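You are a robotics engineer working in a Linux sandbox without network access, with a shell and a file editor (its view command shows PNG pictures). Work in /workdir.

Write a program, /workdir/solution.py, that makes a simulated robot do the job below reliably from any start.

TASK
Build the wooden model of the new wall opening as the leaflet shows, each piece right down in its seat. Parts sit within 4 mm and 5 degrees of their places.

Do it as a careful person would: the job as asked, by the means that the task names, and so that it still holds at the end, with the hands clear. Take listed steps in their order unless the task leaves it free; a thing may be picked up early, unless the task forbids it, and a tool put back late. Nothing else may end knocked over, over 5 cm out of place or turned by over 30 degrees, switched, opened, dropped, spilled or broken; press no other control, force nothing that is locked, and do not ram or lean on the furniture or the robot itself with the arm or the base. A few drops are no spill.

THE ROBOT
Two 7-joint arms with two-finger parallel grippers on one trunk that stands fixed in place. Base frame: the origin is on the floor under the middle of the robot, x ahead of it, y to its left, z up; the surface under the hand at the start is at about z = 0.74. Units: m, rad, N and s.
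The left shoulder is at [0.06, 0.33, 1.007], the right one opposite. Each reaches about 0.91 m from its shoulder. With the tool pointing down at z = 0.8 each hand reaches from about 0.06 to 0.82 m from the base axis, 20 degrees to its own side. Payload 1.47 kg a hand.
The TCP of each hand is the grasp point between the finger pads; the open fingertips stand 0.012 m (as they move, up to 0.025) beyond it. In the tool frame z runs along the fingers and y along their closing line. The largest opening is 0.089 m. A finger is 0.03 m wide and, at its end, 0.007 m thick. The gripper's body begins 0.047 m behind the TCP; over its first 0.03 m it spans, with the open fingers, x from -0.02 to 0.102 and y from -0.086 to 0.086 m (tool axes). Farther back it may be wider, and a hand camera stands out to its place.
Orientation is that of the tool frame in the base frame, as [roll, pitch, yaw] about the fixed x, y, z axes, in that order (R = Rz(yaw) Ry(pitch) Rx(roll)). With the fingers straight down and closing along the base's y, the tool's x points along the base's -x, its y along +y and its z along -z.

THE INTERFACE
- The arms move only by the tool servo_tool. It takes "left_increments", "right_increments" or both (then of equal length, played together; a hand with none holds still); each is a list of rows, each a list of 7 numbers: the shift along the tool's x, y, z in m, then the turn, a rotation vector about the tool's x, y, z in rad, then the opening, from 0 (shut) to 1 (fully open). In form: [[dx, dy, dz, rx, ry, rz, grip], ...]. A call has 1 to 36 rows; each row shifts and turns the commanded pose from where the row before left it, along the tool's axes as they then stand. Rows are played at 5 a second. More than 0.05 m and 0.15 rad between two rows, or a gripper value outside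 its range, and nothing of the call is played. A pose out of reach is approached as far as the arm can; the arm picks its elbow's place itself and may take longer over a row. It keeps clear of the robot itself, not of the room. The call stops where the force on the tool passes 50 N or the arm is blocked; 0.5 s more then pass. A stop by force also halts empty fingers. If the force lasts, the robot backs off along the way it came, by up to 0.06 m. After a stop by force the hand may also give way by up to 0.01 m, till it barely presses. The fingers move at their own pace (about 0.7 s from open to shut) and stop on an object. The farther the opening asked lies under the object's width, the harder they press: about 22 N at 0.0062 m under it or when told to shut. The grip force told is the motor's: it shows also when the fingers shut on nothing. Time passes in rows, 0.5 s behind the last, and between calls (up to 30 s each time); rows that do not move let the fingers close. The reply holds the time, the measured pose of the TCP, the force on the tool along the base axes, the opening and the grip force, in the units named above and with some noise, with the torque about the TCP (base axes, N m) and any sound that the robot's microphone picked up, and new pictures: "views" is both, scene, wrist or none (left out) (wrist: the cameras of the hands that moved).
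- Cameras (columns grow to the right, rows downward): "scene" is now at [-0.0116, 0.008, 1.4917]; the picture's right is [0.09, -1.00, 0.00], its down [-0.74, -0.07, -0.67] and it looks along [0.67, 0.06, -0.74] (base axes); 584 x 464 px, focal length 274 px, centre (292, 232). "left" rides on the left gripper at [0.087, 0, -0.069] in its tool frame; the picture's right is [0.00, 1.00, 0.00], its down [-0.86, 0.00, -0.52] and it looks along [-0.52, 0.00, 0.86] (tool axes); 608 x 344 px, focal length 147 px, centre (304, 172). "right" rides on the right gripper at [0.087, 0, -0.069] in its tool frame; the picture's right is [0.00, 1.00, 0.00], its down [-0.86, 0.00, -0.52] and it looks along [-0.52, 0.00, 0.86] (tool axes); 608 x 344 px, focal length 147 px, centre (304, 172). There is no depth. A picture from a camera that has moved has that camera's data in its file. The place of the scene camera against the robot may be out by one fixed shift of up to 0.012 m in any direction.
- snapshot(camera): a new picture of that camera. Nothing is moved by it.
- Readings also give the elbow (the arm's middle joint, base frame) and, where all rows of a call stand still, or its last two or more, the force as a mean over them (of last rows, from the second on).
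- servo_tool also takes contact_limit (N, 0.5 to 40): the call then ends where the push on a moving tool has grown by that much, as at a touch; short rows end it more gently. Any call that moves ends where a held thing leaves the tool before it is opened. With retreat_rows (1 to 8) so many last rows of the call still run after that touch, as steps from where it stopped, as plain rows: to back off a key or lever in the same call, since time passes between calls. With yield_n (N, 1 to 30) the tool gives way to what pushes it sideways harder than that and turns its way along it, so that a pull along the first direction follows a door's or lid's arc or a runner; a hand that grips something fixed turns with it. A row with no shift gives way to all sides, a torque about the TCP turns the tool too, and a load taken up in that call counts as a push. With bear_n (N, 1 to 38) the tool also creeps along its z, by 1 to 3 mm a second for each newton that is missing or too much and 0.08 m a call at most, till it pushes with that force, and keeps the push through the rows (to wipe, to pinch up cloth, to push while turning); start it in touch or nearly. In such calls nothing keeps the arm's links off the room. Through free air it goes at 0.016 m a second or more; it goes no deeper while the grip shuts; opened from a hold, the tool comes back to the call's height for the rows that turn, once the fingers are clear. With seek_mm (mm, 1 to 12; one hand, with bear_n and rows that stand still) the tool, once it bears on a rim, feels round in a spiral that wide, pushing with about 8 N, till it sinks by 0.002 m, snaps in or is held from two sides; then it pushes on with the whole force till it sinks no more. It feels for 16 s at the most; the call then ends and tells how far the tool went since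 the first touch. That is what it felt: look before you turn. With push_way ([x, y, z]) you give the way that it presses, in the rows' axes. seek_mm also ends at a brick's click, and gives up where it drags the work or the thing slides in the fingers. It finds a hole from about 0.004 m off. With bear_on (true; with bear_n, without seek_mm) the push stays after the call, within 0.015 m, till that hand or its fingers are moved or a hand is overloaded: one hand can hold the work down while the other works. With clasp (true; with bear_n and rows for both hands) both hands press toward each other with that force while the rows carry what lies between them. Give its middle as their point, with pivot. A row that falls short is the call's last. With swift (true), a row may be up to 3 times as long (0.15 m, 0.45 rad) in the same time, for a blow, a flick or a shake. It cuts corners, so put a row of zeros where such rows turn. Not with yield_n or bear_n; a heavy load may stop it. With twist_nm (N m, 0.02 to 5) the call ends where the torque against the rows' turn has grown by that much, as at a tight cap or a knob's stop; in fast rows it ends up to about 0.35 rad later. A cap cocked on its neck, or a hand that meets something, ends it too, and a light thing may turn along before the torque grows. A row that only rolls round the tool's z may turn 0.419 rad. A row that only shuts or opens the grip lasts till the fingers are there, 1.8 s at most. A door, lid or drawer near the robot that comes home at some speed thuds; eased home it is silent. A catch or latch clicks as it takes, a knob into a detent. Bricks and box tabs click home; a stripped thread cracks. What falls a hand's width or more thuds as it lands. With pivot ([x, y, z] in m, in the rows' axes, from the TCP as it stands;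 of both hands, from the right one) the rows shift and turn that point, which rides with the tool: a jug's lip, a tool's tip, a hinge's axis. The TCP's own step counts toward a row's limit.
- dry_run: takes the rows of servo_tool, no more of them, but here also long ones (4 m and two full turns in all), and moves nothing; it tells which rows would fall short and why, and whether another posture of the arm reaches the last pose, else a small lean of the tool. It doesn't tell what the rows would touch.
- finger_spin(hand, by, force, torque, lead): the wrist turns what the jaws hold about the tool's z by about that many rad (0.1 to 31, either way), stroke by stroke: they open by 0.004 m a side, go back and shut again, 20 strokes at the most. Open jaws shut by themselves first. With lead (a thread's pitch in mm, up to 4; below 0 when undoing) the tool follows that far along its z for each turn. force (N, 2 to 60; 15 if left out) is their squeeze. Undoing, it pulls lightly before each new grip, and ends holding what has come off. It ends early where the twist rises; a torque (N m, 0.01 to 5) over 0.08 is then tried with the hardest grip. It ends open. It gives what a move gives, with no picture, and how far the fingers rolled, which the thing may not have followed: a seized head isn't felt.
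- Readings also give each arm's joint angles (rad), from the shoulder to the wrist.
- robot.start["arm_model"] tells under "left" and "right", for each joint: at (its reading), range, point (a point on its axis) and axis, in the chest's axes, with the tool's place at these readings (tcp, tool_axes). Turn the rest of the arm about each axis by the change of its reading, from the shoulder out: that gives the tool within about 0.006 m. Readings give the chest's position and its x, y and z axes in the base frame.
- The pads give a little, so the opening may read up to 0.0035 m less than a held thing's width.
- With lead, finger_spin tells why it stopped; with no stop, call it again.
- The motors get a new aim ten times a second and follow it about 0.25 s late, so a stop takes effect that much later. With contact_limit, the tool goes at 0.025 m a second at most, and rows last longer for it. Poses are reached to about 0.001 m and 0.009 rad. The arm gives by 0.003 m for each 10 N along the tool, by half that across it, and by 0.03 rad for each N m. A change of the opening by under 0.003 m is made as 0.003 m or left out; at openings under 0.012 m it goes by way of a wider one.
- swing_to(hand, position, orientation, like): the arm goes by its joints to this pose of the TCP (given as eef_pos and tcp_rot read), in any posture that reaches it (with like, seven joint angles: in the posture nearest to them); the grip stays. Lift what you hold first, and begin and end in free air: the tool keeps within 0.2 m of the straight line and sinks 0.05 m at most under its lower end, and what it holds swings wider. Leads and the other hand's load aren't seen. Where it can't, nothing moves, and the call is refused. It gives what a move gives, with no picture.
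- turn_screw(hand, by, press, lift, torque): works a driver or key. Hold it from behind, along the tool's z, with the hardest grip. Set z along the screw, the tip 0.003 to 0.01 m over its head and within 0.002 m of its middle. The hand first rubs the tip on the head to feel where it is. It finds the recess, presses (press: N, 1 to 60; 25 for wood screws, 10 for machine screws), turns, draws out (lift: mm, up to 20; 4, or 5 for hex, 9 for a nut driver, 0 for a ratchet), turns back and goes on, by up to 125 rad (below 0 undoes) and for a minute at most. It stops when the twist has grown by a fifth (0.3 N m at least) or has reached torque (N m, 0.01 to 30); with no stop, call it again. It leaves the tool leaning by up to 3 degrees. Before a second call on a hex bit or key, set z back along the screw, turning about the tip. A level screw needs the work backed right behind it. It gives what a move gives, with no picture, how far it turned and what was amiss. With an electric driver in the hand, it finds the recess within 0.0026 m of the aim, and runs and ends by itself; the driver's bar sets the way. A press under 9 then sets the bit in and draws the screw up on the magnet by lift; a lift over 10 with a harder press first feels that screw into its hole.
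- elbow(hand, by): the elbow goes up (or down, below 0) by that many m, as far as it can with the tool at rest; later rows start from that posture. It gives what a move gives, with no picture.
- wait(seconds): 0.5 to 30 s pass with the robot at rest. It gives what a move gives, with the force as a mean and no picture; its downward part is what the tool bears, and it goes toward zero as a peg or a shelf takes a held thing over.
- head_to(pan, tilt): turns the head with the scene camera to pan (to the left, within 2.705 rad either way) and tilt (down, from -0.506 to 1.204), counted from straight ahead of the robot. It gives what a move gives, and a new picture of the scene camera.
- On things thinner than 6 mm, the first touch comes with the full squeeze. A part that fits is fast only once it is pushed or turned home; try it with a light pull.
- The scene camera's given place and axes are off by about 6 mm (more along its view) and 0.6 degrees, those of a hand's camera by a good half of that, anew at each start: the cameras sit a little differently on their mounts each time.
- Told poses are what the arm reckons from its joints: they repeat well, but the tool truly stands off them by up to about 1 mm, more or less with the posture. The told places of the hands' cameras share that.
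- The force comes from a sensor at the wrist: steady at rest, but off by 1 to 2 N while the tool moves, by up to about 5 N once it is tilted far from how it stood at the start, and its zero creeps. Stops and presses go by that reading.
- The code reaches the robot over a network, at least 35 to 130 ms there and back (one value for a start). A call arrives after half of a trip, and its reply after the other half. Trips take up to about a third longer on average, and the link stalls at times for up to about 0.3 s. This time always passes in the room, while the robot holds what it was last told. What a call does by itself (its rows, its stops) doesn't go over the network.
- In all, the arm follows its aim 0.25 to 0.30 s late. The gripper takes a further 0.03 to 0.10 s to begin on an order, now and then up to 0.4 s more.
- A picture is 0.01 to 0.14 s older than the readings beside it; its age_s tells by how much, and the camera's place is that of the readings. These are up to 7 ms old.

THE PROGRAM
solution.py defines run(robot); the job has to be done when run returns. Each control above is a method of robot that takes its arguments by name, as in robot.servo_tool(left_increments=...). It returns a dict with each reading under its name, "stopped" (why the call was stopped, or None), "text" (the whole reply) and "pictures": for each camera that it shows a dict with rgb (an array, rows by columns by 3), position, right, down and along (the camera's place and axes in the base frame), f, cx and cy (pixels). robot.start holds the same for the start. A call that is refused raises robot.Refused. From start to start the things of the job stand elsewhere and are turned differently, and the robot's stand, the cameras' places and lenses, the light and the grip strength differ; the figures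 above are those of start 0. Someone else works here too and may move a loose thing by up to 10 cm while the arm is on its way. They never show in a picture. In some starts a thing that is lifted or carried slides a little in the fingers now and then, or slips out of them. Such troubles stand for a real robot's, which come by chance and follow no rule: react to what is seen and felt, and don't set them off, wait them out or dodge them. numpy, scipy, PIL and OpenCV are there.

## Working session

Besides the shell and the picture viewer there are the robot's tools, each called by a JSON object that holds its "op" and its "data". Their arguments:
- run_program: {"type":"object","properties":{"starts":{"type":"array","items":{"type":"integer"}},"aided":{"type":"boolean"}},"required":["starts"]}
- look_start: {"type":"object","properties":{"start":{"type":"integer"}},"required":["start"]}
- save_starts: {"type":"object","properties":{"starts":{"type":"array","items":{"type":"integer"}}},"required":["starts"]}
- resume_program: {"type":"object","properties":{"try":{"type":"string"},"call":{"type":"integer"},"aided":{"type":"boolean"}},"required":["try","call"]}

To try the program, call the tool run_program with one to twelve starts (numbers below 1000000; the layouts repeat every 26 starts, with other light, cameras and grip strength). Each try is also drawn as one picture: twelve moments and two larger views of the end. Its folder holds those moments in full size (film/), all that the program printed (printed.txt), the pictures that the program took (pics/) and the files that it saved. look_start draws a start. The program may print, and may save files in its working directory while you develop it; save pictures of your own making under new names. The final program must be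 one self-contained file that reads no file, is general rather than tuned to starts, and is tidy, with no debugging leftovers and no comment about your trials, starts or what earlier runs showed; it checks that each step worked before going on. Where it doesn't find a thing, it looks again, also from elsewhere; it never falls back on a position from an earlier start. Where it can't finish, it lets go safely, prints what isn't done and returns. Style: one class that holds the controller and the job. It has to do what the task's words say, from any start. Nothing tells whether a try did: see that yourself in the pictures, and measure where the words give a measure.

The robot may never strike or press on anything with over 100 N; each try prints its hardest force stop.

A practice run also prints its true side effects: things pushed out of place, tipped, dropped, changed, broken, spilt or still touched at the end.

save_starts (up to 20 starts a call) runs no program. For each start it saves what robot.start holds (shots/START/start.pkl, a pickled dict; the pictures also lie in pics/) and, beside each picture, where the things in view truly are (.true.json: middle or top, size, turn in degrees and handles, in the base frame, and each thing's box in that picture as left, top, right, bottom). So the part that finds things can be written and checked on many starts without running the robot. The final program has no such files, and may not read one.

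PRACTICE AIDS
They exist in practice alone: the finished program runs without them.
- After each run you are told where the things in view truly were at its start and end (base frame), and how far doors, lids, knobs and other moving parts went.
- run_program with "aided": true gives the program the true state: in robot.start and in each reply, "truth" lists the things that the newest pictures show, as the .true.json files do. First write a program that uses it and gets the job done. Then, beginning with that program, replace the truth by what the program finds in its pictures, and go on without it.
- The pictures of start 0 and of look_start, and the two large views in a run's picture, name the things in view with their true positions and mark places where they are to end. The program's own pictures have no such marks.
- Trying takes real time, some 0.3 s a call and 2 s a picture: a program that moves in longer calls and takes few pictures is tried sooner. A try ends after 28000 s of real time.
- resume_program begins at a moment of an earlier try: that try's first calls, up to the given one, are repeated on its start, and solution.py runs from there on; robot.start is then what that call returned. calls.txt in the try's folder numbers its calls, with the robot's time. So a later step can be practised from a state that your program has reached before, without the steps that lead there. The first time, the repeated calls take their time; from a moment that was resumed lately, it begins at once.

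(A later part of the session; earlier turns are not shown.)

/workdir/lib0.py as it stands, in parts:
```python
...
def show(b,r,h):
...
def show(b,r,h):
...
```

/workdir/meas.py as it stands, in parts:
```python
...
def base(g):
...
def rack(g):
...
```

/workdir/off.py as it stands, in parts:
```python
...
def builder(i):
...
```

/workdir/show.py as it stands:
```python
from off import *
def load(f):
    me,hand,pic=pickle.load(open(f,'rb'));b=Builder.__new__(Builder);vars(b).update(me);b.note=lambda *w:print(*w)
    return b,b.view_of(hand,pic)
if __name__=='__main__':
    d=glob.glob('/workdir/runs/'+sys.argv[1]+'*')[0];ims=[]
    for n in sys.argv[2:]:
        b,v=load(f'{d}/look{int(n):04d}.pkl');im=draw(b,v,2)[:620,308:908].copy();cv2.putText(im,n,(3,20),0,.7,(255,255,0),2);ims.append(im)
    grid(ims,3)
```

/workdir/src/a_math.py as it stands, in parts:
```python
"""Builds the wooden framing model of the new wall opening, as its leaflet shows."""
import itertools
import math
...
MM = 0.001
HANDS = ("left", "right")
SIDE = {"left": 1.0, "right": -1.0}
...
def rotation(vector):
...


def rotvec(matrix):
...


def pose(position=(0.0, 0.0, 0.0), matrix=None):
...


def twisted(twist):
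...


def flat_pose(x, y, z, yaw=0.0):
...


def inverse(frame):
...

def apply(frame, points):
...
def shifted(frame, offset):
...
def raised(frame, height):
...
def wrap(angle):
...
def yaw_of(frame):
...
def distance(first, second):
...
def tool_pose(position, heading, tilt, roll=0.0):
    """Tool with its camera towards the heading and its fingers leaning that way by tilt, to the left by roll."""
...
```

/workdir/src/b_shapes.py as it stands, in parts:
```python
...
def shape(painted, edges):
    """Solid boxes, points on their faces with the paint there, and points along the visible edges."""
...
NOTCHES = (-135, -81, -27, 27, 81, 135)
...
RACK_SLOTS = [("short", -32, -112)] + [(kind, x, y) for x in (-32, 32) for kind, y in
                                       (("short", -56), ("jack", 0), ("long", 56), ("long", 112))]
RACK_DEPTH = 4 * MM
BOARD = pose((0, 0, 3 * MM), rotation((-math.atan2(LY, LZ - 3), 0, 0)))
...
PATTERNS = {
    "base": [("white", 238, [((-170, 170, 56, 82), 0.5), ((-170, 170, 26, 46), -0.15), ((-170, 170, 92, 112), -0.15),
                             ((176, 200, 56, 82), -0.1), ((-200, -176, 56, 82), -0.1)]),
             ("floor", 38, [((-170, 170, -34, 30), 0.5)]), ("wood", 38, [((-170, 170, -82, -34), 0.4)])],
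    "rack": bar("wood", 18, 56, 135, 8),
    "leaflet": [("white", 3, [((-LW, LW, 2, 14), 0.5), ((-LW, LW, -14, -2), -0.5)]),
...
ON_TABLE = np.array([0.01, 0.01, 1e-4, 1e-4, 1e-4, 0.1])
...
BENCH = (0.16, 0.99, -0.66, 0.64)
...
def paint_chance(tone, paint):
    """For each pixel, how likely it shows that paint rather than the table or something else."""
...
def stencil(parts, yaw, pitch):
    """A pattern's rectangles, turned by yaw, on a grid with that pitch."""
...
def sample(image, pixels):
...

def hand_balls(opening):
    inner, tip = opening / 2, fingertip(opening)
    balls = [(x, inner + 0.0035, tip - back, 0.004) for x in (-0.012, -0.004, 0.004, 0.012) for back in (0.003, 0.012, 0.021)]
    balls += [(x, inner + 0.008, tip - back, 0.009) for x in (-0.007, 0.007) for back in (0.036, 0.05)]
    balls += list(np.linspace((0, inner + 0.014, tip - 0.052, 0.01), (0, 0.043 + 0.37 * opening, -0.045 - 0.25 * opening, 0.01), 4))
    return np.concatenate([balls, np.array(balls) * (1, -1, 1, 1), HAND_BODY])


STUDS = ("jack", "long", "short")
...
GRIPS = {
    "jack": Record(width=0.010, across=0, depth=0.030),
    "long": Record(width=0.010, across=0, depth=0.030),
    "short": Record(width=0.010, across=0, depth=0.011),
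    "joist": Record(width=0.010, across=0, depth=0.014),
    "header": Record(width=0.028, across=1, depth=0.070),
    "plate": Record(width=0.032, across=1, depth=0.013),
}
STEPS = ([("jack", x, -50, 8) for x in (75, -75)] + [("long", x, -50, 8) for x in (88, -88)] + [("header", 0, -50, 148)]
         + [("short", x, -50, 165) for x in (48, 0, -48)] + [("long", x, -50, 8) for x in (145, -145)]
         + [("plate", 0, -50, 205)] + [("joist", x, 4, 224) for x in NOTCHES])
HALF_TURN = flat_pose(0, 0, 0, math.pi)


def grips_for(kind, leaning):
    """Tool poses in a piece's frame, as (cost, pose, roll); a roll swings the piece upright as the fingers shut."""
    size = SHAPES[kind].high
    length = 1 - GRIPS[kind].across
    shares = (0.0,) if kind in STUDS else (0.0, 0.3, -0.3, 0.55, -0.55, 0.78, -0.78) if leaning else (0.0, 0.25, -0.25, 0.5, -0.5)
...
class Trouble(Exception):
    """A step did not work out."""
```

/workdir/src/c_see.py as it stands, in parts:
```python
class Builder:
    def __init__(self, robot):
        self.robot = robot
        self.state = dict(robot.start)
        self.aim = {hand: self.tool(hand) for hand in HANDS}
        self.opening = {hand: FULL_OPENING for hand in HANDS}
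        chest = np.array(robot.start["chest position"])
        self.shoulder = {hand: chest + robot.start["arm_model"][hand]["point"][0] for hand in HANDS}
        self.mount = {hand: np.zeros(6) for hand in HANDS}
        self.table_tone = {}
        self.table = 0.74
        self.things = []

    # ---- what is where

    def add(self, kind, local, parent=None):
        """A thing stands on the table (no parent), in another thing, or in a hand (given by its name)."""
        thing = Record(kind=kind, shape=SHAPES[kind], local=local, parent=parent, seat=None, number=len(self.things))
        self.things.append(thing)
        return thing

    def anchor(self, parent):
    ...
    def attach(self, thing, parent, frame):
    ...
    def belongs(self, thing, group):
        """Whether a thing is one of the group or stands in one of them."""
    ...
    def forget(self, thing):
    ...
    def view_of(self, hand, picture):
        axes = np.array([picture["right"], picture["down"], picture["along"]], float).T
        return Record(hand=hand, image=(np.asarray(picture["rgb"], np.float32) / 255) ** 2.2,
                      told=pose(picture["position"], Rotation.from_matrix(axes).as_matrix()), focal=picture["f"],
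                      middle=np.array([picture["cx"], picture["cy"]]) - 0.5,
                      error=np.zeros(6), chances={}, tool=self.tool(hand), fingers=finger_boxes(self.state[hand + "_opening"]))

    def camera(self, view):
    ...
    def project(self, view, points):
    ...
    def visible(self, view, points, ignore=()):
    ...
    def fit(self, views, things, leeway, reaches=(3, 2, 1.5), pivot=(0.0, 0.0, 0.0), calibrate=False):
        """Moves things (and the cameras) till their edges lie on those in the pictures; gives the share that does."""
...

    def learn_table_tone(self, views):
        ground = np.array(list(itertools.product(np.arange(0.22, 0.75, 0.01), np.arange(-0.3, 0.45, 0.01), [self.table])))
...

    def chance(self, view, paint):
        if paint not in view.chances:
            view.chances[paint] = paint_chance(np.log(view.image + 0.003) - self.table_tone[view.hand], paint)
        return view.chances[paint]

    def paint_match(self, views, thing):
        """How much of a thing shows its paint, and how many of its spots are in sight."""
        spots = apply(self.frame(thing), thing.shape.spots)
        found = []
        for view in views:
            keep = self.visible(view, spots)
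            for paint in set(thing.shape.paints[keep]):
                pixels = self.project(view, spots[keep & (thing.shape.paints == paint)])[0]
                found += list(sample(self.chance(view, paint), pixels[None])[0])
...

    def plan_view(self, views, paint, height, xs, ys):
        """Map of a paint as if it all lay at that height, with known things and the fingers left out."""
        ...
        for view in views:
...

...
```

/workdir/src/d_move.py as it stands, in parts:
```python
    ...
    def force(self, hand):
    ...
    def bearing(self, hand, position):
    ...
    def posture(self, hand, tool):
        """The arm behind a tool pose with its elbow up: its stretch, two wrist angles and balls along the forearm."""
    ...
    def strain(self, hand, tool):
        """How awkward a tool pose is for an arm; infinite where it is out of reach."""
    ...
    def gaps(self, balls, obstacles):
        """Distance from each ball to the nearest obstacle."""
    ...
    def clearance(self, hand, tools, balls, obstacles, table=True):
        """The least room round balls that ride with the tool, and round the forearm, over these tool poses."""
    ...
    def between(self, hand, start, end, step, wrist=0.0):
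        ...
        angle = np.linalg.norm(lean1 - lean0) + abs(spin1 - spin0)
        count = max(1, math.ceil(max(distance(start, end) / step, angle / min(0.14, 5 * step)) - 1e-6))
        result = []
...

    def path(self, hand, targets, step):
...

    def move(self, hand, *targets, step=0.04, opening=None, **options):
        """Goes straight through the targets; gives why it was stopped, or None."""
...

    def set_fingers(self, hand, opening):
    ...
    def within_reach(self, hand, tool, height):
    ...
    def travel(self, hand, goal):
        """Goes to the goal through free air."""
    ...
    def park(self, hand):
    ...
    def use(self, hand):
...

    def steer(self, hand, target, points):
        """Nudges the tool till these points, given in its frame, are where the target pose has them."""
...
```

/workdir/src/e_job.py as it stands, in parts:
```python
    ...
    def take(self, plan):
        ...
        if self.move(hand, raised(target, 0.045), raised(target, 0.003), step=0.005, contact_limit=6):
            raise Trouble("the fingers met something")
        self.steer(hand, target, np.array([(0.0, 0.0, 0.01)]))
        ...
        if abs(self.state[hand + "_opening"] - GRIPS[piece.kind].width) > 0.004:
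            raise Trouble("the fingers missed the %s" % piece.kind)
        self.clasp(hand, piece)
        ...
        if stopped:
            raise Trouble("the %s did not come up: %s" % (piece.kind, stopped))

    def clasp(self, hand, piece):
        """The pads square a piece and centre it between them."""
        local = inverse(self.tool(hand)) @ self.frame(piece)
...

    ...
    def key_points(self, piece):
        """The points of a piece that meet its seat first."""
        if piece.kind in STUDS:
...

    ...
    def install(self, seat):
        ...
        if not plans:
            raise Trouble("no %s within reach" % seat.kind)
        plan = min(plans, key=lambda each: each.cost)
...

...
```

View /workdir/v/a.png

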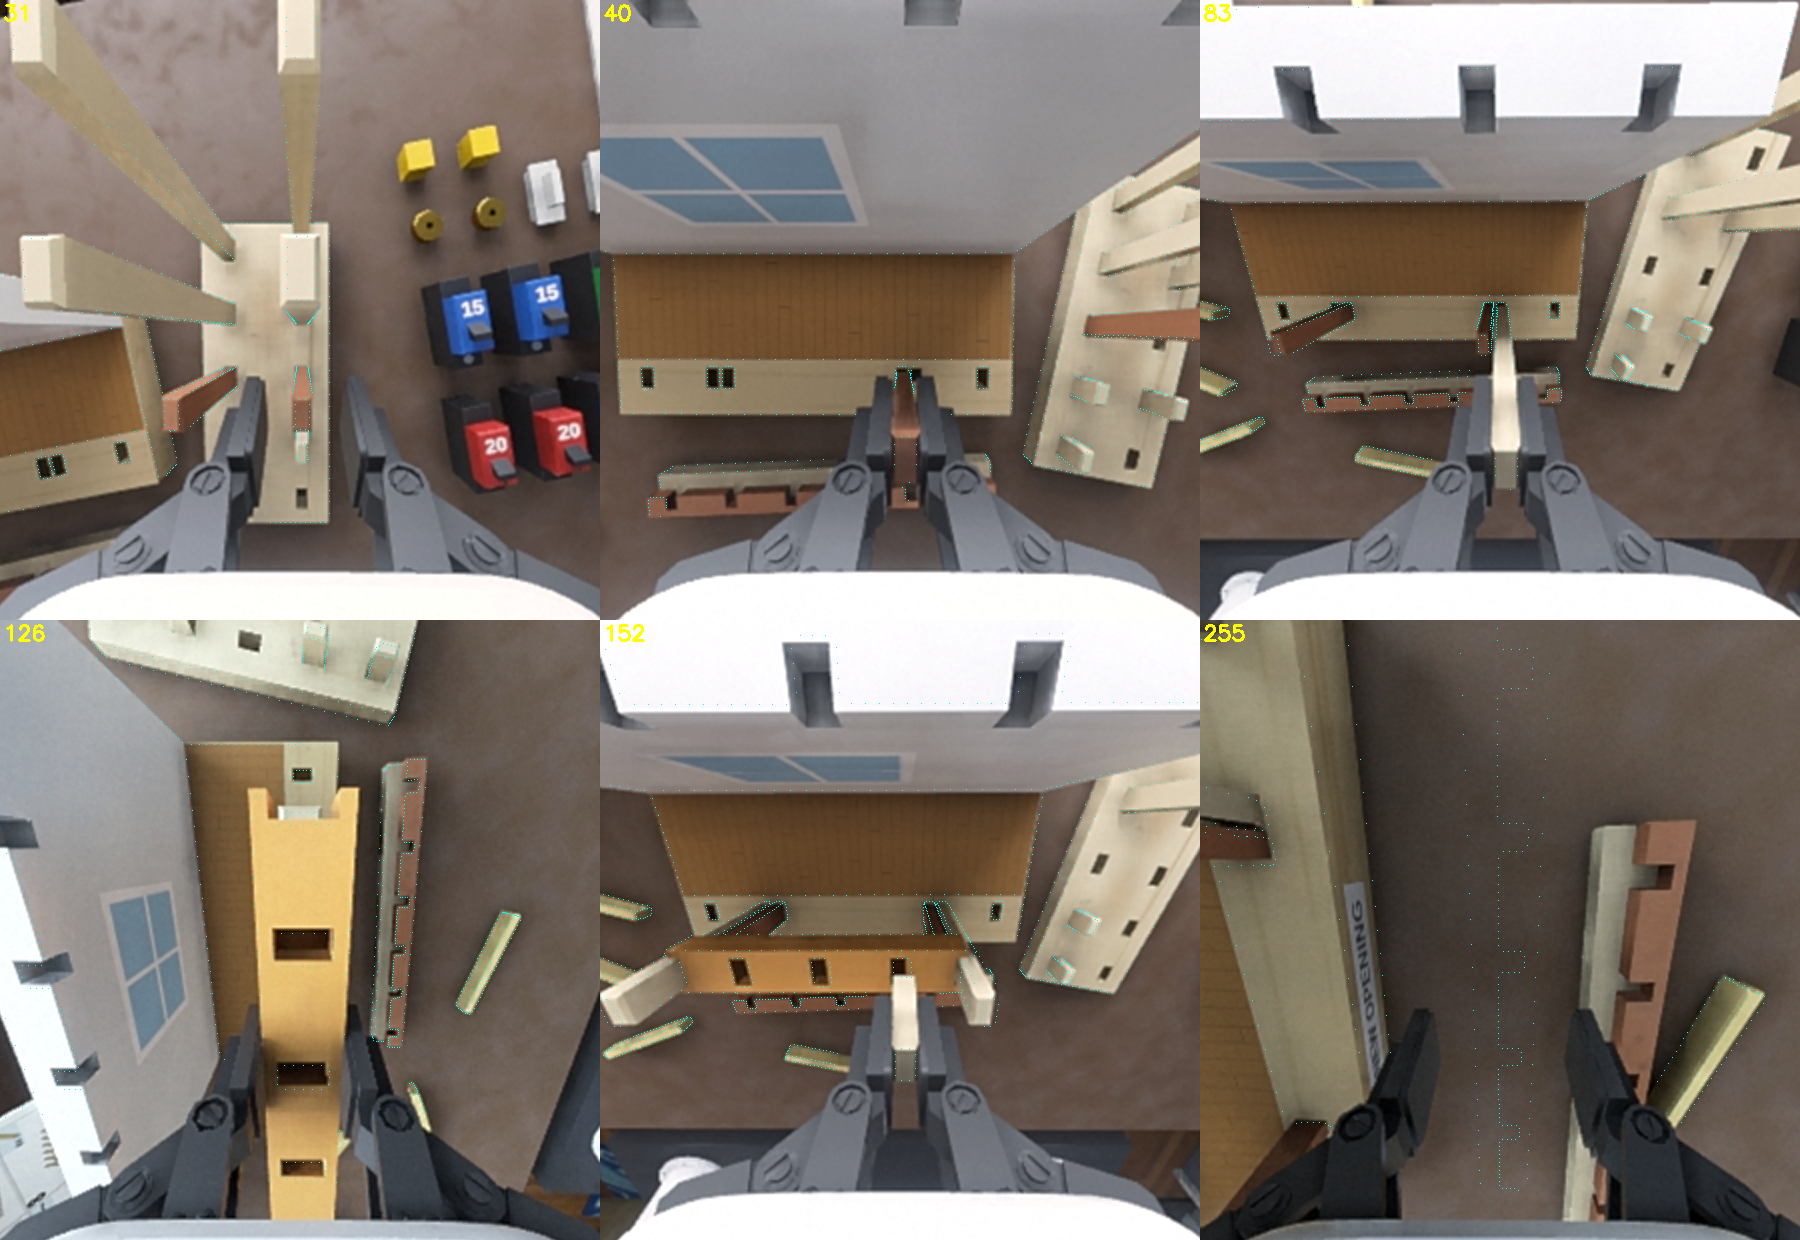

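```bash
cd /workdir
python - <<'E'
p='src/b_shapes.py';s=open(p).read()
s=s.replace('depth=0.030','depth=0.034').replace("-50, 8)","-50, 4)").replace("-50, 148)","-50, 144)").replace("-50, 165)","-50, 161)").replace("across=1, depth=0.013","across=1, depth=0.009")
open(p,'w').write(s)

p='src/c_see.py';s=open(p).read()
s=s.replace("        self.table_tone = {}\n","")
i=s.index("    def learn_table_tone");j=s.index("    def paint_match")
s=s[:i]+'''    def chance(self, view, paint):
        """Picture of how likely each pixel shows a paint; the table's colour is the yardstick."""
        if not view.chances:
            ground = np.array(list(itertools.product(np.arange(0.22, 0.92, 0.012), np.arange(-0.42, 0.52, 0.012), [self.table])))
            keep = self.visible(view, ground)
            tones = sample(np.log(view.image + 0.003), self.project(view, ground[keep] if keep.any() else ground)[0][None])[0]
            brown = (tones[:, 0] - tones[:, 1] > 0.15) & (tones[:, 1] - tones[:, 2] < 0.65)
            view.tone = np.log(view.image + 0.003) - np.median(tones[brown] if brown.sum() > 20 else tones, axis=0)
        if paint not in view.chances:
            view.chances[paint] = paint_chance(view.tone, paint)
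        return view.chances[paint]

'''+s[j:]
i=s.index("    def plan_view");
s=s[:i]+'''    def plan_view(self, views, paint, height, xs, ys, ignore=(), unseen=0.0):
        """Map of a paint as if it all lay at that height, with known things and the fingers left out."""
        points = np.stack([*np.meshgrid(xs, ys), np.full((len(ys), len(xs)), self.table + height)], axis=-1)
        coarse = cv2.resize(points, (len(xs) // 3, len(ys) // 3))
        weights = np.full(points.shape[:2], 1e-3)
        total = unseen * weights
        for view in views:
            eye = self.camera(view)[:3, 3]
            if eye[2] > self.table + height + 0.03:
                behind = eye + (coarse - eye) * (eye[2] - self.table) / (eye[2] - self.table - height)
                free = self.visible(view, behind.reshape(-1, 3), ignore).reshape(coarse.shape[:2])
                pixels, seen = self.project(view, points)
                weight = (cv2.resize(free.astype(np.float32), (len(xs), len(ys))) > 0.8) / (seen ** 2).sum(-1) ** 2
                total += weight * sample(self.chance(view, paint), pixels.clip(-9, 9999))
                weights += weight
        return (total / weights).astype(np.float32)

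    def candidates(self, views, thing, area, yaws):
        """The few poses on the table, within the area, that match a thing's pattern best."""
        pattern = PATTERNS[thing.kind]
        size = max(np.abs(rectangle).max() for _, _, parts in pattern for rectangle, _ in parts) * MM
        pitch = float(np.clip(size / 40, 0.003, 0.005))
        xs, ys = np.arange(area[0] - size, area[1] + size, pitch), np.arange(area[2] - size, area[3] + size, pitch)
        maps = [self.plan_view(views, paint, height * MM, xs, ys, [thing]) for paint, height, _ in pattern]
        best, best_yaw = np.full(maps[0].shape, -1.0), np.zeros(maps[0].shape)
        for yaw in yaws:
            score = sum(cv2.filter2D(plan, -1, stencil(layer[2], yaw, pitch), borderType=cv2.BORDER_CONSTANT)
                        for plan, layer in zip(maps, pattern))
            best_yaw[score > best] = yaw
            best = np.maximum(best, score)
        best[:, (xs < area[0]) | (xs > area[1])] = best[(ys < area[2]) | (ys > area[3])] = -1.0
        result = []
        while len(result) < 3 and best.max() > 0.2:
            row, column = np.unravel_index(best.argmax(), best.shape)
            result.append(flat_pose(xs[column], ys[row], 0.0, best_yaw[row, column]))
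            cv2.circle(best, (int(column), int(row)), round(0.03 / pitch), -1.0, -1)
        return result

    def settle(self, views, thing, reaches=(4, 3, 2, 1.5)):
        """Fits a thing that stands on the table, and tells how well the pictures bear it out (0 to 1)."""
        support = self.fit(views, [thing], ON_TABLE, reaches)
        if thing.kind == "leaflet":
            return support
        studs = [other for other in self.of_kind("long", "jack") if other.parent is thing and thing.kind == "rack"]
        paint = [self.paint_match(views, part) for part in [thing] + studs]
        return math.sqrt(support * np.mean([match for match, count in paint if count] or [0.0]))

    def search(self, views, thing, near=False, least=0.6):
        """Puts a thing where the pictures show it, near its last place or anywhere; tells whether they do."""
        last, area = thing.local, BENCH
        yaws, flips = np.arange(0, math.pi * (1 + (len(PATTERNS[thing.kind]) > 1)), 0.05), [np.eye(4)]
        if near:
            area, yaws = np.repeat(last[:2, 3], 2) + (-0.14, 0.14, -0.14, 0.14), yaw_of(last) + np.arange(-0.8, 0.81, 0.05)
        elif thing.kind in ("base", "rack", "plate"):
            flips.append(flat_pose(0, sum(PATTERNS[thing.kind][0][2][0][0][2:]) * MM, 0, math.pi))
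        best, best_quality = last, least
        for local, flip in itertools.product(self.candidates(views, thing, area, yaws), flips):
            thing.local = local @ flip
            quality = self.settle(views, thing)
            if quality > best_quality:
                best, best_quality = thing.local, quality
        thing.local = best
        self.note("search", thing.kind, best_quality, best[:2, 3])
        return best_quality > least

    def discover(self, views, kind, least=0.6):
        """Adds a thing of that kind if the pictures show one that isn't known yet."""
        thing = self.add(kind, flat_pose(0.0, 0.0, -1.0))
        if kind == "leaflet":
            self.add("board", BOARD, thing)
        if kind == "rack":
            for stud, x, y in RACK_SLOTS:
                self.add(stud, pose((x * MM, y * MM, RACK_DEPTH)), thing)
        if self.search(views, thing, least=least):
            return thing
        self.forget(thing)
        return None

    def note(self, *words):
        pass

    def of_kind(self, *kinds):
        return [thing for thing in self.things if thing.kind in kinds]

    def look(self, hand):
        self.move(hand, self.aim[hand], views="wrist")
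        return self.view_of(hand, self.state["pictures"][hand])

'''
s=s.replace("        self.things = []\n","        self.things = []\n        self.numbers = itertools.count()\n").replace("number=len(self.things))","number=next(self.numbers))")
s=s.replace("self.numbers = itertools.count()","self.count = 0").replace("        thing = Record(kind=kind","        self.count += 1\n        thing = Record(kind=kind").replace("number=next(self.numbers)","number=self.count")
open(p,'w').write(s)

p='src/d_move.py';s=open(p).read()
s=s.replace("angle / min(0.14, 5 * step)","angle / min(0.147, 5 * step)").replace("def move(self, hand, *targets, step=0.04","def move(self, hand, *targets, step=0.048")
i=s.index("    def steer")
s=s[:i]+'''    def steer(self, hand, target, points, tolerance=0.0006):
        """Nudges the tool till these points, given in its frame, are where the target pose has them."""
        middle = pose(points.mean(0))
        for _ in range(4):
            miss = apply(target, points) - apply(self.tool(hand), points)
            self.note("steer", (miss * 1000).round(1).tolist())
            if np.abs(miss[:, :2]).max() < tolerance and np.abs(miss[:, 2]).max() < 0.002:
                break
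            error = inverse(self.tool(hand) @ middle) @ target @ middle
            nudge = twisted(np.r_[0.8 * error[:3, 3], 0.6 * rotvec(error[:3, :3])])
            if self.move(hand, self.aim[hand] @ middle @ nudge @ inverse(middle), step=0.01):
                raise Trouble("the %s hand was stopped while lining up" % hand)

'''
open(p,'w').write(s)
E
cat > src/e_plan.py <<'E'
    # ---- planning

    def seat_frame(self, seat):
        return self.frame(self.base) @ seat.local

    def seat_frames(self, seat):
        frame = self.seat_frame(seat)
        return [frame] if seat.kind == "plate" else [frame, frame @ HALF_TURN]

    def stance_cost(self, hand, tool, heights, opening, obstacles):
        """What it costs to come straight down on a tool pose from these heights."""
        tools = [raised(tool, height) for height in heights]
        cost = max(self.strain(hand, each) for each in tools)
        if cost < math.inf:
            room = self.clearance(hand, tools, hand_balls(opening), obstacles, table=False)
            cost += math.inf if room < 0.002 else 100 * max(0.0, 0.012 - room)
        return cost

    def pick_pose(self, piece, grip, roll):
        if not roll:
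            return self.frame(piece) @ grip
        middle = pose((0.0, 0.0, piece.shape.high[2] / 2))
        lean = middle @ pose(matrix=rotation(roll * np.eye(3)[1 - GRIPS[piece.kind].across])) @ inverse(middle)
        tool = self.frame(piece) @ lean @ grip
        balls = hand_balls(GRIPS[piece.kind].width + PICK_GAP)
        lowest = (apply(tool, balls[:, :3])[:, 2] - balls[:, 3]).min() - self.table
        return tool @ pose((0.0, 0.0, min(0.0, (0.002 - lowest) / tool[2, 2])))

    def best_transfer(self, piece, goals, leaning=False, pick=True):
        """The cheapest hand and grip to take a piece (if pick) and bring it to one of the goal frames (if any)."""
        obstacles, spec = self.obstacles([piece]), GRIPS[piece.kind]
        best = Record(cost=math.inf)
        for grip_cost, grip, roll in grips_for(piece.kind, leaning):
            if grip_cost > best.cost:
                break
            tool = self.pick_pose(piece, grip, roll)
            for hand in HANDS:
                cost = grip_cost + (self.stance_cost(hand, tool, (0.0, 0.025, 0.05), spec.width + PICK_GAP, obstacles) if pick else 0.0)
                for goal in goals or [None]:
                    total = cost
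                    if goal is not None and cost < best.cost:
                        total += self.stance_cost(hand, goal @ grip, (0.0, 0.025, spec.depth + 0.025), spec.width + PLACE_GAP, obstacles)
                    if total < best.cost:
                        best = Record(cost=total, hand=hand, piece=piece, grip=grip, roll=roll, goal=goal)
        return best

    def spare(self, kind):
        return [piece for piece in self.of_kind(kind) if piece.seat is None]

    def plan_for(self, seat):
        """The best piece and grip for a seat. A piece that can't go there in one move is first to be laid elsewhere."""
        plans = [Record(cost=math.inf)]
        for piece in self.spare(seat.kind):
            plans.append(self.best_transfer(piece, self.seat_frames(seat)))
            if plans[-1].cost > DETOUR and piece.kind not in STUDS:
                cost = self.best_transfer(piece, [], leaning=True).cost + self.best_transfer(piece, self.seat_frames(seat), pick=False).cost
                plans.append(Record(cost=DETOUR + cost, piece=piece, goal=None))
        return min(plans, key=lambda plan: plan.cost)

    def rehearse(self, stand, cleared=()):
        """Thinks the build through with the model at that stand: its cost, and the pieces to fetch beforehand."""
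        kept = [(thing, thing.parent, thing.local, thing.seat) for thing in self.things]
        self.base.local = stand
        for piece in cleared:
            piece.local = raised(piece.local, -2.0)
        cost, fetch = 0.0, []
        for seat in self.seats:
            if seat.piece is None:
                plan = self.plan_for(seat)
                piece = next((piece for piece in cleared if piece.kind == seat.kind and piece.seat is None), None)
                if piece:
                    plan = self.best_transfer(piece, self.seat_frames(seat), pick=False)
                elif plan.cost < math.inf:
                    piece = plan.piece
                    fetch += [piece] * (plan.goal is None)
                cost += min(plan.cost, HOPELESS)
                if piece:
                    piece.parent, piece.local, piece.seat = self.base, seat.local, seat
        for thing, *state in kept:
            thing.parent, thing.local, thing.seat = state
        return cost, fetch

    def sweep(self, stand):
        """Balls over the table that the model's floor covers on its straight way to a stand."""
        rim = [(x, y, 0.012, 0.0) for x in np.linspace(-0.17, 0.17, 18) for y in np.linspace(-0.082, 0.082, 9)]
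        way = stand[:3, 3] - self.base.local[:3, 3]
        start = np.c_[apply(self.frame(self.base), np.array(rim)[:, :3]), np.zeros(len(rim))]
        return [start + share * np.r_[way, 0.0] for share in np.linspace(0, 1, 2 + int(np.linalg.norm(way) / 0.02))]

    def choose_stand(self):
        """Where to slide the model so that every piece can be reached, with the pieces that lie in its way."""
        here = self.base.local
        best = Record(cost=self.rehearse(here)[0], stand=None, cleared=[])
        self.note("stand here", best.cost)
        if best.cost < 12 + DETOUR:
            return best
        loose = [piece for piece in self.things if piece.parent is None and piece.kind in GRIPS]
        fixed = self.obstacles([self.base] + loose)
        stuck = [piece for piece in loose if self.best_transfer(piece, [], leaning=True).cost == math.inf]
        options = []
        for x, y in itertools.product(np.arange(0.42, 0.71, 0.035), np.arange(-0.14, 0.18, 0.035)):
            stand = flat_pose(x, y, 0.0, yaw_of(here))
            steps, length = self.sweep(stand), distance(here, stand)
            room = np.array([self.gaps(step, fixed).min() for step in steps])
            if length < 0.04 or (room < np.minimum(0.025, room[0] - 0.003 + 0.1 * np.linspace(0, length, len(room)))).any():
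                continue
            cleared = []
            for piece in loose:
                alone = self.obstacles([thing for thing in self.things if thing is not piece])
                room = np.array([self.gaps(step, alone).min() for step in steps])
                cleared += [piece] * bool(room[1:].min() < min(0.025, room[0]) or room[-1] < 0.03)
            if not any(self.belongs(piece, stuck) for piece in cleared):
                effort = DETOUR * (1 + len(cleared)) + 10 * length
                options.append(Record(stand=stand, cleared=cleared, effort=effort, guess=effort + self.awkwardness(stand, stuck)))
        for option in sorted(options, key=lambda each: each.guess)[:7]:
            option.cost = option.effort + self.rehearse(option.stand, option.cleared)[0]
            self.note("stand", option.stand[:2, 3], len(option.cleared), option.guess, option.cost)
            if option.cost < best.cost:
                best = option
        return best

    def awkwardness(self, stand, stuck):
        """A quick guess at how hard the build is with the model at that stand."""
        frame, cost = self.anchor(None) @ stand, 0.0
        for seat in self.seats:
            hands = HANDS if seat.kind not in STUDS else [min(HANDS, key=lambda hand: abs(self.shoulder[hand][1] - self.rack.local[1, 3]))]
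            tools = [raised(frame @ seat.local @ grip, GRIPS[seat.kind].depth + 0.025) for _, grip, _ in grips_for(seat.kind, False)[:6]]
            cost += min(30 * max(0.0, self.posture(hand, tool).stretch - 0.58) for hand in hands for tool in tools)
        for piece in stuck:
            offset = np.abs(apply(inverse(stand), piece.local[:3, 3])[:2]) - (0.17, 0.082)
            cost += 100 * max(0.0, 0.22 - np.linalg.norm(np.maximum(offset, 0.0)))
        return cost

    def plan_stowing(self, piece, keep_clear=()):
        """A transfer of a piece to a bare place on the table from which it is easily taken."""
        if self.best_transfer(piece, [], leaning=True).cost == math.inf:
            raise Trouble("the %s is out of reach" % piece.kind)
        obstacles, spots = self.obstacles([piece]), []
        for x, y, yaw in itertools.product(np.arange(0.27, 0.62, 0.04), np.arange(-0.48, 0.52, 0.04), np.arange(4) * math.pi / 4):
            frame = flat_pose(x, y, self.table, yaw)
            points = apply(frame, piece.shape.balls[:, :3])
            cells = np.round((points[:, :2] - BENCH[::2]) / 0.01).astype(int).clip(0, np.array(self.bare.shape)[::-1] - 1)
            room = self.gaps(np.c_[points, piece.shape.balls[:, 3]], obstacles).min()
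            for step in keep_clear:
                room = min(room, np.linalg.norm(step[::2, None, :2] - points[::3, :2], axis=2).min() - 0.03)
            if room > 0.035 and points[:, 0].min() > 0.23 and self.bare[cells[:, 1], cells[:, 0]].min() > 0.3:
                span = min(abs(np.linalg.norm(frame[:2, 3] - self.shoulder[hand][:2]) - 0.45) for hand in HANDS)
                spots.append((3 * span + 10 * max(0.0, 0.09 - room) + 0.5 * distance(frame, self.frame(piece)), frame))
        seat = next(seat for seat in self.seats if seat.kind == piece.kind and seat.piece is None)
        here = piece.local
        for _, frame in sorted(spots, key=lambda spot: spot[0])[:80]:
            self.attach(piece, None, frame)
            onward = self.best_transfer(piece, [] if keep_clear else self.seat_frames(seat))
            piece.local = here
            if onward.cost < DETOUR:
                plan = self.best_transfer(piece, [frame, frame @ HALF_TURN], leaning=True)
                if plan.cost < math.inf:
                    return plan
        raise Trouble("no room on the table for the %s" % piece.kind)

    def plan_pull(self, stand):
        """A grip on the wall's top from which a hand can pull the model towards a stand."""
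        frame, way = self.frame(self.base), stand[:3, 3] - self.base.local[:3, 3]
        obstacles, best = self.obstacles([self.base]), Record(cost=math.inf)
        rolls = (0.0, 0.15, 0.3, 0.45) if way @ frame[:3, 1] < 0 else (0.0,)
        for along, flip, tilt, roll in itertools.product(np.linspace(-0.14, 0.14, 9), (0, 1), (0.0, 0.2, 0.4, 0.6), rolls):
            place = (along, 0.069, 0.238 - (0.005 if roll else 0.018))
            tool = frame @ tool_pose(place, flip * math.pi, tilt, roll * (1 - 2 * flip))
            stroke = way * min(1.0, (0.07 if roll or abs(along) > 0.08 else 0.4) / np.linalg.norm(way))
            for hand in HANDS:
                cost = 100 * along ** 2 + tilt + 6 * roll + self.strain(hand, shifted(tool, stroke))
                if cost < best.cost:
                    cost += self.stance_cost(hand, tool, (0.0, 0.03, 0.065), 0.06, obstacles)
                    cost += self.stance_cost(hand, shifted(tool, stroke), (0.0, 0.065), 0.06, obstacles)
                if cost < best.cost:
                    best = Record(cost=cost, hand=hand, grip=inverse(frame) @ tool, stroke=stroke, roll=roll)
        if best.cost == math.inf:
            raise Trouble("the model is out of reach")
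        return best

E
rm src/e_job.py; cat > src/f_job.py <<'E'
    # ---- finding things

    def lookouts(self, hand):
        """Tool poses high over the bench; their differing headings also show how the camera sits on the hand."""
        side = SIDE[hand]
        return [tool_pose((x, y * side, z), heading * side, tilt) for x, y, z, heading, tilt in
                ((0.42, 0.27, 1.10, 0.0, 0.54), (0.74, 0.18, 1.10, -0.25, 0.6), (0.56, 0.04, 1.09, -1.9, 0.3), (0.50, 0.14, 1.09, 1.35, 0.3))]

    def view_from(self, hand, tool):
        self.use(hand)
        self.travel(hand, tool)
        return self.look(hand)

    def survey(self):
        for hand in HANDS:
            self.move(hand, raised(self.aim[hand], max(0.0, 1.12 - self.aim[hand][2, 3])))
        views = [self.view_from(hand, tool) for hand in HANDS for tool in self.lookouts(hand)]
        self.take_stock(views)

    def take_stock(self, views):
        self.base = self.discover(views, "base", least=0.35)
        self.fit(views, [self.base], ON_TABLE, (4, 3, 2), calibrate=True)
        self.rack = self.discover(views, "rack")
        for kind in ("leaflet", "plate", "header") + ("joist",) * len(NOTCHES):
            self.discover(views, kind)
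        support = self.fit(views, self.of_kind("base", "rack", "plate", "header", "joist"), ON_TABLE, (2, 2, 1.5, 1.5), calibrate=True)
        bare = self.plan_view(views, "table", 0.0, np.arange(*BENCH[:2], 0.01), np.arange(*BENCH[2:], 0.01), unseen=1.0)
        self.bare = cv2.erode(cv2.blur(bare, (3, 3)), np.ones((7, 7)))
        self.note("survey", support, self.mount)

    def find_again(self, thing, views):
        """Searches for a thing on the table in the pictures at hand, then from higher up, then from all round."""
        if views and self.search(views, thing, near=True, least=0.7):
            return
        hand = views[0].hand
        views = []
        above = self.within_reach(hand, tool_pose(thing.local[:3, 3], self.bearing(hand, thing.local[:3, 3]), 0.45), 1.09)
        for hand, tool in [(hand, above)] + [(each, tool) for each in (hand, HANDS[1 - HANDS.index(hand)]) for tool in self.lookouts(each)[:3]]:
            views.append(self.view_from(hand, tool))
            if self.search(views, thing, near=True) or self.search(views, thing):
                return
        raise Trouble("the %s can't be found" % thing.kind)

    def confirm(self, view, thing):
        """Refines the place of a thing on the table. If it is no longer there, finds it and gives False."""
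        before = thing.local
        quality = self.settle([view], thing)
        self.note("confirm", thing.kind, quality, (thing.local - before)[:2, 3] * 1000, round(wrap(yaw_of(thing.local) - yaw_of(before)) * 1000))
        if quality > 0.62:
            return True
        thing.local = before
        self.find_again(thing, [view])
        return False

    def refine_seated(self, view, piece):
        """Fits a piece that stands in another, within the play that it has there."""
        leeway = np.array([5e-4, 5e-4, 3e-4, 0.01, 0.01, 0.02] if piece.kind in STUDS else [0.002, 0.002, 0.001, 0.01, 0.005, 0.01])
        before = piece.local
        support = self.fit([view], [piece], leeway)
        change = inverse(before) @ piece.local
        self.note("refine", piece.kind, support, (change[:3, 3] * 1000).round(1), (rotvec(change[:3, :3]) * 1000).round(0))
        return support

    # ---- handling

    def take(self, plan):
        """Picks a piece up. Gives False if it was not where the plan had it."""
        hand, piece, spec = plan.hand, plan.piece, GRIPS[plan.piece.kind]
        self.use(hand)
        self.opening[hand] = spec.width + PICK_GAP
        hover = raised(self.pick_pose(piece, plan.grip, plan.roll), 0.05)
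        view = self.view_from(hand, hover)
        if not self.confirm(view, piece.parent or piece):
            return False
        if piece.parent:
            self.refine_seated(view, piece)
        target = self.pick_pose(piece, plan.grip, plan.roll)
        target = self.aim[hand] @ inverse(self.tool(hand)) @ target if not piece.parent else target
        if self.move(hand, raised(target, 0.045), raised(target, 0.002), step=0.005, contact_limit=6):
            raise Trouble("the fingers met something")
        self.steer(hand, self.pick_pose(piece, plan.grip, plan.roll), np.array([(0.0, 0.0, 0.01)]), 0.0008 if piece.parent else 0.002)
        self.set_fingers(hand, 0.0)
        self.note("shut", self.state[hand + "_opening"] * 1000, self.force(hand))
        if abs(self.state[hand + "_opening"] - spec.width) > 0.004:
            raise Trouble("the fingers missed the %s" % piece.kind)
        self.clasp(hand, piece)
        stopped = self.move(hand, raised(self.aim[hand], 0.035), step=0.005, contact_limit=8)
        if stopped:
            raise Trouble("the %s did not come up: %s" % (piece.kind, stopped))
        return True

    def clasp(self, hand, piece):
        """The pads square a piece and centre it between them."""
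        local = inverse(self.tool(hand)) @ self.frame(piece)
        across = local[:3, GRIPS[piece.kind].across]
        axis = np.cross(across, (0.0, math.copysign(1.0, across[1]), 0.0))
        size = max(np.linalg.norm(axis), 1e-9)
        pads = pose((0.0, 0.0, 0.012))
        local = pads @ pose(matrix=rotation(axis / size * math.asin(min(1.0, size)))) @ inverse(pads) @ local
        local[1, 3] = 0.0
        piece.parent, piece.local = hand, local

    def check_grip(self, view, piece):
        leeway = np.array([0.001, 0.001, 0.001, 0.004, 0.004, 0.004])
        across = GRIPS[piece.kind].across
        leeway[across], leeway[3 + across] = 0.0003, 0.015
        before = piece.local
        support = self.fit([view], [piece], leeway, pivot=inverse(piece.local)[:3, 3])
        change = inverse(before) @ piece.local
        self.note("grip", round(support, 2), (change[:3, 3] * 1000).round(1), (rotvec(change[:3, :3]) * 1000).round(0))
        return support

    def key_points(self, piece):
        """The points of a piece that meet its seat first."""
        if piece.kind in STUDS:
            return np.zeros((1, 3))
        end = np.eye(3)[1 - GRIPS[piece.kind].across] * piece.shape.high
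        return np.array([end, -end])

    def lower(self, hand, piece, goal, depth):
        """Lowers a held piece till it touches, slowly where it enters and where it lands; gives the height left."""
        height = self.frame(piece)[2, 3] - goal[2, 3]
        levels = [height]
        while levels[-1] > -0.002:
            levels.append(levels[-1] - (0.004 if 0.006 < levels[-1] < depth - 0.006 else 0.00125))
        stopped = self.move(hand, *[raised(self.aim[hand], level - height) for level in levels[1:]], contact_limit=3.5)
        height = self.frame(piece)[2, 3] - goal[2, 3]
        self.note("down", round(height * 1000, 1), self.force(hand), stopped)
        return height

    def release(self, hand, piece, parent):
        frame = self.frame(piece)
        self.set_fingers(hand, GRIPS[piece.kind].width + PLACE_GAP)
        self.attach(piece, parent, frame)
        self.move(hand, raised(self.aim[hand], 0.05), step=0.015)

    def stow(self, piece, keep_clear=()):
        while True:
            plan = self.plan_stowing(piece, keep_clear)
            self.note("stow", piece.kind, plan.hand, plan.cost, math.acos(-plan.grip[2, 2]), plan.roll, plan.grip[:3, 3], plan.goal[:2, 3])
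            if self.take(plan):
                break
        self.check_grip(self.view_from(plan.hand, raised(plan.goal, 0.025) @ inverse(piece.local)), piece)
        self.move(plan.hand, raised(plan.goal, 0.005) @ inverse(piece.local), step=0.005, contact_limit=3.5)
        self.lower(plan.hand, piece, plan.goal, 0.0)
        self.release(plan.hand, piece, None)
        piece.local = flat_pose(*piece.local[:2, 3], 0.0, yaw_of(piece.local))
        self.confirm(self.look(plan.hand), piece)

    def pull(self, stand):
        """Slides the model over the table by its wall, bearing part of its weight so that it doesn't tip."""
        plan = self.plan_pull(stand)
        hand = plan.hand
        self.note("pull", hand, plan.cost, plan.grip[:3, 3], plan.roll, plan.stroke)
        self.use(hand)
        self.opening[hand] = 0.06
        if not self.confirm(self.view_from(hand, raised(self.frame(self.base) @ plan.grip, 0.065)), self.base):
            return
        if self.move(hand, self.frame(self.base) @ plan.grip, step=0.005, contact_limit=6):
            raise Trouble("the fingers met the wall")
        unloaded, start = self.force(hand)[2], self.tool(hand)
        self.set_fingers(hand, 0.0)
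        count = math.ceil(np.linalg.norm(plan.stroke) / 0.035)
        for shift in [np.zeros(3)] * 3 + [plan.stroke / count] * count:
            lift = np.clip(((4.0 if plan.roll else 9.5) - unloaded + self.force(hand)[2]) / 2000, -0.003, 0.003)
            stopped = self.move(hand, shifted(self.aim[hand], shift + (0.0, 0.0, lift)), step=0.006)
            self.note("  drag", self.force(hand), self.state[hand + "_torque"], self.state[hand + "_opening"] * 1000, (self.tool(hand) - start)[:3, 3] * 1000)
            if stopped or np.linalg.norm(self.force(hand)[:2]) > 16:
                break
        self.base.local = shifted(self.base.local, (self.tool(hand) - start)[:3, 3] * (1, 1, 0))
        self.move(hand, raised(self.aim[hand], start[2, 3] - self.tool(hand)[2, 3]), step=0.002)
        self.set_fingers(hand, 0.06)
        self.move(hand, raised(self.aim[hand], 0.065), step=0.015)
        self.confirm(self.look(hand), self.base)

    def prepare(self):
        for _ in range(8):
            choice = self.choose_stand()
            if choice.stand is None:
                break
            for piece in choice.cleared:
                self.stow(piece, self.sweep(choice.stand)[::3] + self.sweep(choice.stand)[-1:])
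            self.pull(choice.stand)
        for piece in self.rehearse(self.base.local)[1]:
            self.stow(piece)

    def aim_frame(self, view, seat):
        """Where a piece is to go, given how the pieces that it meets really stand."""
        frame = self.seat_frame(seat)
        placed = {kind: [each.piece for each in self.seats if each.kind == kind and each.piece] for kind in GRIPS}
        bearers = {"short": placed["header"], "joist": placed["plate"], "header": placed["long"], "plate": placed["long"]}.get(seat.kind, [])
        shifts = []
        for piece in bearers:
            nominal = piece.local
            support = self.refine_seated(view, piece)
            point = piece.shape.high * (0, 0, 1) if piece.kind == "long" else apply(inverse(self.frame(self.base) @ nominal), frame[:3, 3])
            shifts += [apply(piece.local, point) - apply(nominal, point)] * (support > 0.45)
            piece.local = nominal
        shift = np.mean(shifts, axis=0) * (1, 1, 0) * (0.5 if seat.kind == "joist" else 1.0) if shifts else np.zeros(3)
        return frame @ pose(shift)

    def insert(self, hand, piece, seat, flip):
        depth = GRIPS[piece.kind].depth
        for offset in ((0, 0), (0, 0), (0, 1.5), (0, -1.5), (1.5, 0), (-1.5, 0)):
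            view = self.view_from(hand, raised(self.seat_frame(seat) @ flip, depth + 0.018) @ inverse(piece.local))
            self.check_grip(view, piece)
            if not self.confirm(view, self.base):
                continue
            goal = self.aim_frame(view, seat) @ pose(np.r_[offset, 0] * MM) @ flip
            entry = raised(goal, depth + 0.003) @ inverse(piece.local)
            self.move(hand, self.aim[hand] @ inverse(self.tool(hand)) @ entry, step=0.008)
            self.steer(hand, entry, apply(piece.local, self.key_points(piece)))
            height = self.lower(hand, piece, goal, depth)
            if height < 0.003:
                break
            self.move(hand, raised(self.aim[hand], depth + 0.012 - height), step=0.005)
        else:
            raise Trouble("the %s won't go into its seat" % piece.kind)
        self.release(hand, piece, self.base)
        piece.local, piece.seat, seat.piece = seat.local @ flip, seat, piece
        view = self.look(hand)
        self.confirm(view, self.base)
        self.refine_seated(view, piece)
        piece.local = seat.local @ flip

    def install(self, seat):
        while True:
            plan = self.plan_for(seat)
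            if plan.cost == math.inf:
                raise Trouble("no %s within reach" % seat.kind)
            if plan.goal is None:
                self.stow(plan.piece)
                continue
            self.note("plan", seat.kind, plan.hand, plan.cost, math.acos(-plan.grip[2, 2]), plan.grip[:3, 3])
            flip = inverse(self.seat_frame(seat)) @ plan.goal
            if self.take(plan):
                return self.insert(plan.hand, plan.piece, seat, flip)

    def build(self):
        self.survey()
        self.prepare()
        for seat in self.seats:
            self.install(seat)
        for hand in HANDS:
            self.park(hand)


def run(robot):
    Builder(robot).build()
E
python - <<'E'
p='/workdir/src/c_see.py';s=open(p).read()
s=s.replace("        self.count = 0\n","        self.count = 0\n        self.seats = [Record(kind=kind, local=pose(np.array(place) * MM), piece=None) for kind, *place in STEPS]\n")
open(p,'w').write(s)
p='/workdir/src/b_shapes.py';s=open(p).read()
s=s.replace("HALF_TURN = flat_pose(0, 0, 0, math.pi)\n\n\n","HALF_TURN = flat_pose(0, 0, 0, math.pi)\nPICK_GAP, PLACE_GAP = 0.022, 0.014\nDETOUR, HOPELESS = 3.0, 40.0\n\n\n@functools.lru_cache(None)\n").replace("def hand_balls","@functools.lru_cache(None)\ndef hand_balls")
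open(p,'w').write(s)
p='/workdir/src/a_math.py';s=open(p).read()
s=s.replace("import itertools","import functools\nimport itertools")
open(p,'w').write(s)
E
cat > t4.py <<'E'
from off import *
import os
for i in map(int,sys.argv[1:]):
    b=builder(i);S=survey(i);V=views(b,S);t0=time.time();f=f'v/stock{i}.pkl'
    if not os.path.exists(f):
        b.take_stock(V);pickle.dump({k:v for k,v in vars(b).items() if k!='robot'},open(f,'wb'))
    vars(b).update(pickle.load(open(f,'rb')));t1=time.time();N=[];b.note=lambda *w:N.append(w)
    o=f'{i} n{len(b.things)} base {b.base.local[:2,3]} {math.degrees(yaw_of(b.base.local)):.0f}'
    def stow(p,kc=()):
        pl=b.plan_stowing(p,kc);b.attach(p,None,pl.goal);return f' [{p.kind} {pl.hand[0]} c{pl.cost:.1f} r{pl.roll} ->{pl.goal[:2,3]}]'
    try:
        for k in range(8):
            N.clear();c=b.choose_stand();o+=' | here %.0f'%N[0][1]
            if c.stand is None: break
            o+=f' goal {c.stand[:2,3]} {c.cost:.0f}'
            for p in c.cleared: o+=stow(p,b.sweep(c.stand)[::3]+b.sweep(c.stand)[-1:])
            pl=b.plan_pull(c.stand);o+=f' pull {pl.hand[0]} a{pl.grip[0,3]:.2f} r{pl.roll} {np.linalg.norm(pl.stroke):.2f}';b.base.local=shifted(b.base.local,pl.stroke)
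        for p in b.rehearse(b.base.local)[1]: o+=stow(p)
        o+=' final %.1f'%b.rehearse(b.base.local)[0]
    except Trouble as e: o+=' TROUBLE '+str(e)
    print(o,'%.0f+%.0fs'%(t1-t0,time.time()-t1),flush=True)
E
export OMP_NUM_THREADS=1 OPENBLAS_NUM_THREADS=1; (python t4.py $(seq 0 12) > v/o1.txt 2>&1 &) ; timeout 560 python t4.py $(seq 13 25) > v/o2.txt 2>&1; sleep 5; cat v/o1.txt v/o2.txt
```

```text
0 n21 base [ 0.64 -0.01] -90 | here 46 final 45.7 12+19s
1 n21 base [ 0.7  -0.07] -88 | here 11 [joist l c0.1 r0.0 ->[0.47 0.2 ]] final 9.1 12+2s
2 n21 base [ 0.66 -0.1 ] -90 | here 50 goal [ 0.49 -0.11] 18 [plate r c0.1 r0.0 ->[ 0.27 -0.08]] pull r a0.00 r0.0 0.17 | here 10 [joist l c2.5 r-0.24 ->[ 0.35 -0.  ]] final 5.2 13+18s
3 n21 base [ 0.62 -0.1 ] 83 | here 49 goal [ 0.42 -0.14] 21 [plate l c0.1 r0.0 ->[0.51 0.44]] pull r a0.00 r0.0 0.20 | here 14 [header r c3.4 r-0.5 ->[0.27 0.08]] final 7.7 13+11s
4 n21 base [ 0.85 -0.12] 38 | here 529 goal [ 0.49 -0.11] 19 [plate r c0.1 r0.0 ->[ 0.39 -0.48]] [joist r c0.1 r0.0 ->[0.31 0.04]] pull r a-0.03 r0.0 0.36 | here 10 [plate r c0.1 r0.0 ->[ 0.31 -0.48]] final 6.9 13+8s
5 n21 base [ 0.63 -0.1 ] -92 | here 86 goal [0.49 0.  ] 21 [plate r c0.3 r0.0 ->[ 0.39 -0.48]] [joist l c0.0 r0.0 ->[0.47 0.48]] pull r a0.00 r0.0 0.17 | here 11 [joist r c3.5 r-0.36 ->[ 0.27 -0.16]] final 5.0 12+22s
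6 n21 base [ 0.77 -0.07] 51 | here 227 goal [ 0.49 -0.11] 15 [plate r c0.2 r0.0 ->[ 0.39 -0.48]] pull r a0.00 r0.0 0.28 | here 6 final 6.3 13+5s
7 n21 base [ 0.77 -0.06] 23 | here 372 goal [ 0.45 -0.07] 18 [plate r c0.8 r0.0 ->[ 0.39 -0.48]] [joist l c0.1 r0.0 ->[0.27 0.12]] pull r a-0.04 r0.0 0.32 | here 6 final 6.5 13+6s
8 n20 base [ 0.62 -0.09] -89 | here 55 TROUBLE the joist is out of reach 13+8s
13 n21 base [ 0.65 -0.08] -92 | here 49 goal [ 0.52 -0.07] 18 [plate r c0.1 r0.0 ->[ 0.31 -0.04]] pull r a0.00 r0.0 0.13 | here 11 [header l c2.5 r-0.12 ->[0.39 0.04]] final 5.5 12+8s
14 n20 base [ 0.71 -0.08] -85 | here 54 goal [ 0.66 -0.07] 53 pull r a0.04 r0.45 0.04 | here 50 [joist l c0.1 r0.0 ->[0.27 0.04]] final 48.1 12+6s
15 n21 base [ 0.73 -0.01] 5 | here 327 goal [ 0.49 -0.07] 14 [plate r c0.3 r0.0 ->[ 0.35 -0.48]] pull l a0.00 r0.0 0.25 | here 6 final 5.7 12+6s
16 n21 base [0.62 0.05] -90 | here 11 [joist r c4.2 r0.12 ->[0.27 0.08]] final 5.1 12+4s
17 n21 base [ 0.62 -0.03] -84 | here 46 goal [ 0.49 -0.07] 21 [plate l c0.1 r0.0 ->[ 0.27 -0.16]] [joist l c0.2 r0.0 ->[0.27 0.16]] pull l a-0.03 r0.0 0.13 | here 11 [joist l c3.1 r0.36 ->[0.43 0.48]] final 6.1 13+21s
18 n21 base [ 0.6  -0.09] -87 | here 51 [plate l c3.1 r0.0 ->[ 0.31 -0.04]] final 45.5 13+22s
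19 n21 base [ 0.75 -0.02] -96 | here 23 goal [0.59 0.  ] 13 [plate l c0.1 r0.0 ->[ 0.31 -0.04]] pull r a0.03 r0.45 0.07 | here 10 final 9.6 14+6s
20 n21 base [ 0.63 -0.06] -94 | here 47 goal [ 0.42 -0.14] 19 [plate l c1.1 r0.0 ->[0.39 0.4 ]] [joist r c0.2 r0.0 ->[ 0.43 -0.48]] pull r a-0.00 r0.0 0.23 | here 8 final 8.0 13+17s
21 n21 base [ 0.74 -0.14] -88 | here 14 [header l c0.9 r0.0 ->[0.31 0.04]] [joist l c0.0 r0.0 ->[0.51 0.4 ]] final 10.2 13+3s
Traceback (most recent call last):
  File "/workdir/t4.py", line 13, in <module>
    N.clear();c=b.choose_stand();o+=' | here %.0f'%N[0][1]
                ~~~~~~~~~~~~~~^^
  File "SRC", line 874, in choose_stand
  File "SRC", line 886, in awkwardness
  File "SRC", line 886, in <lambda>
AttributeError: 'NoneType' object has no attribute 'local'
```

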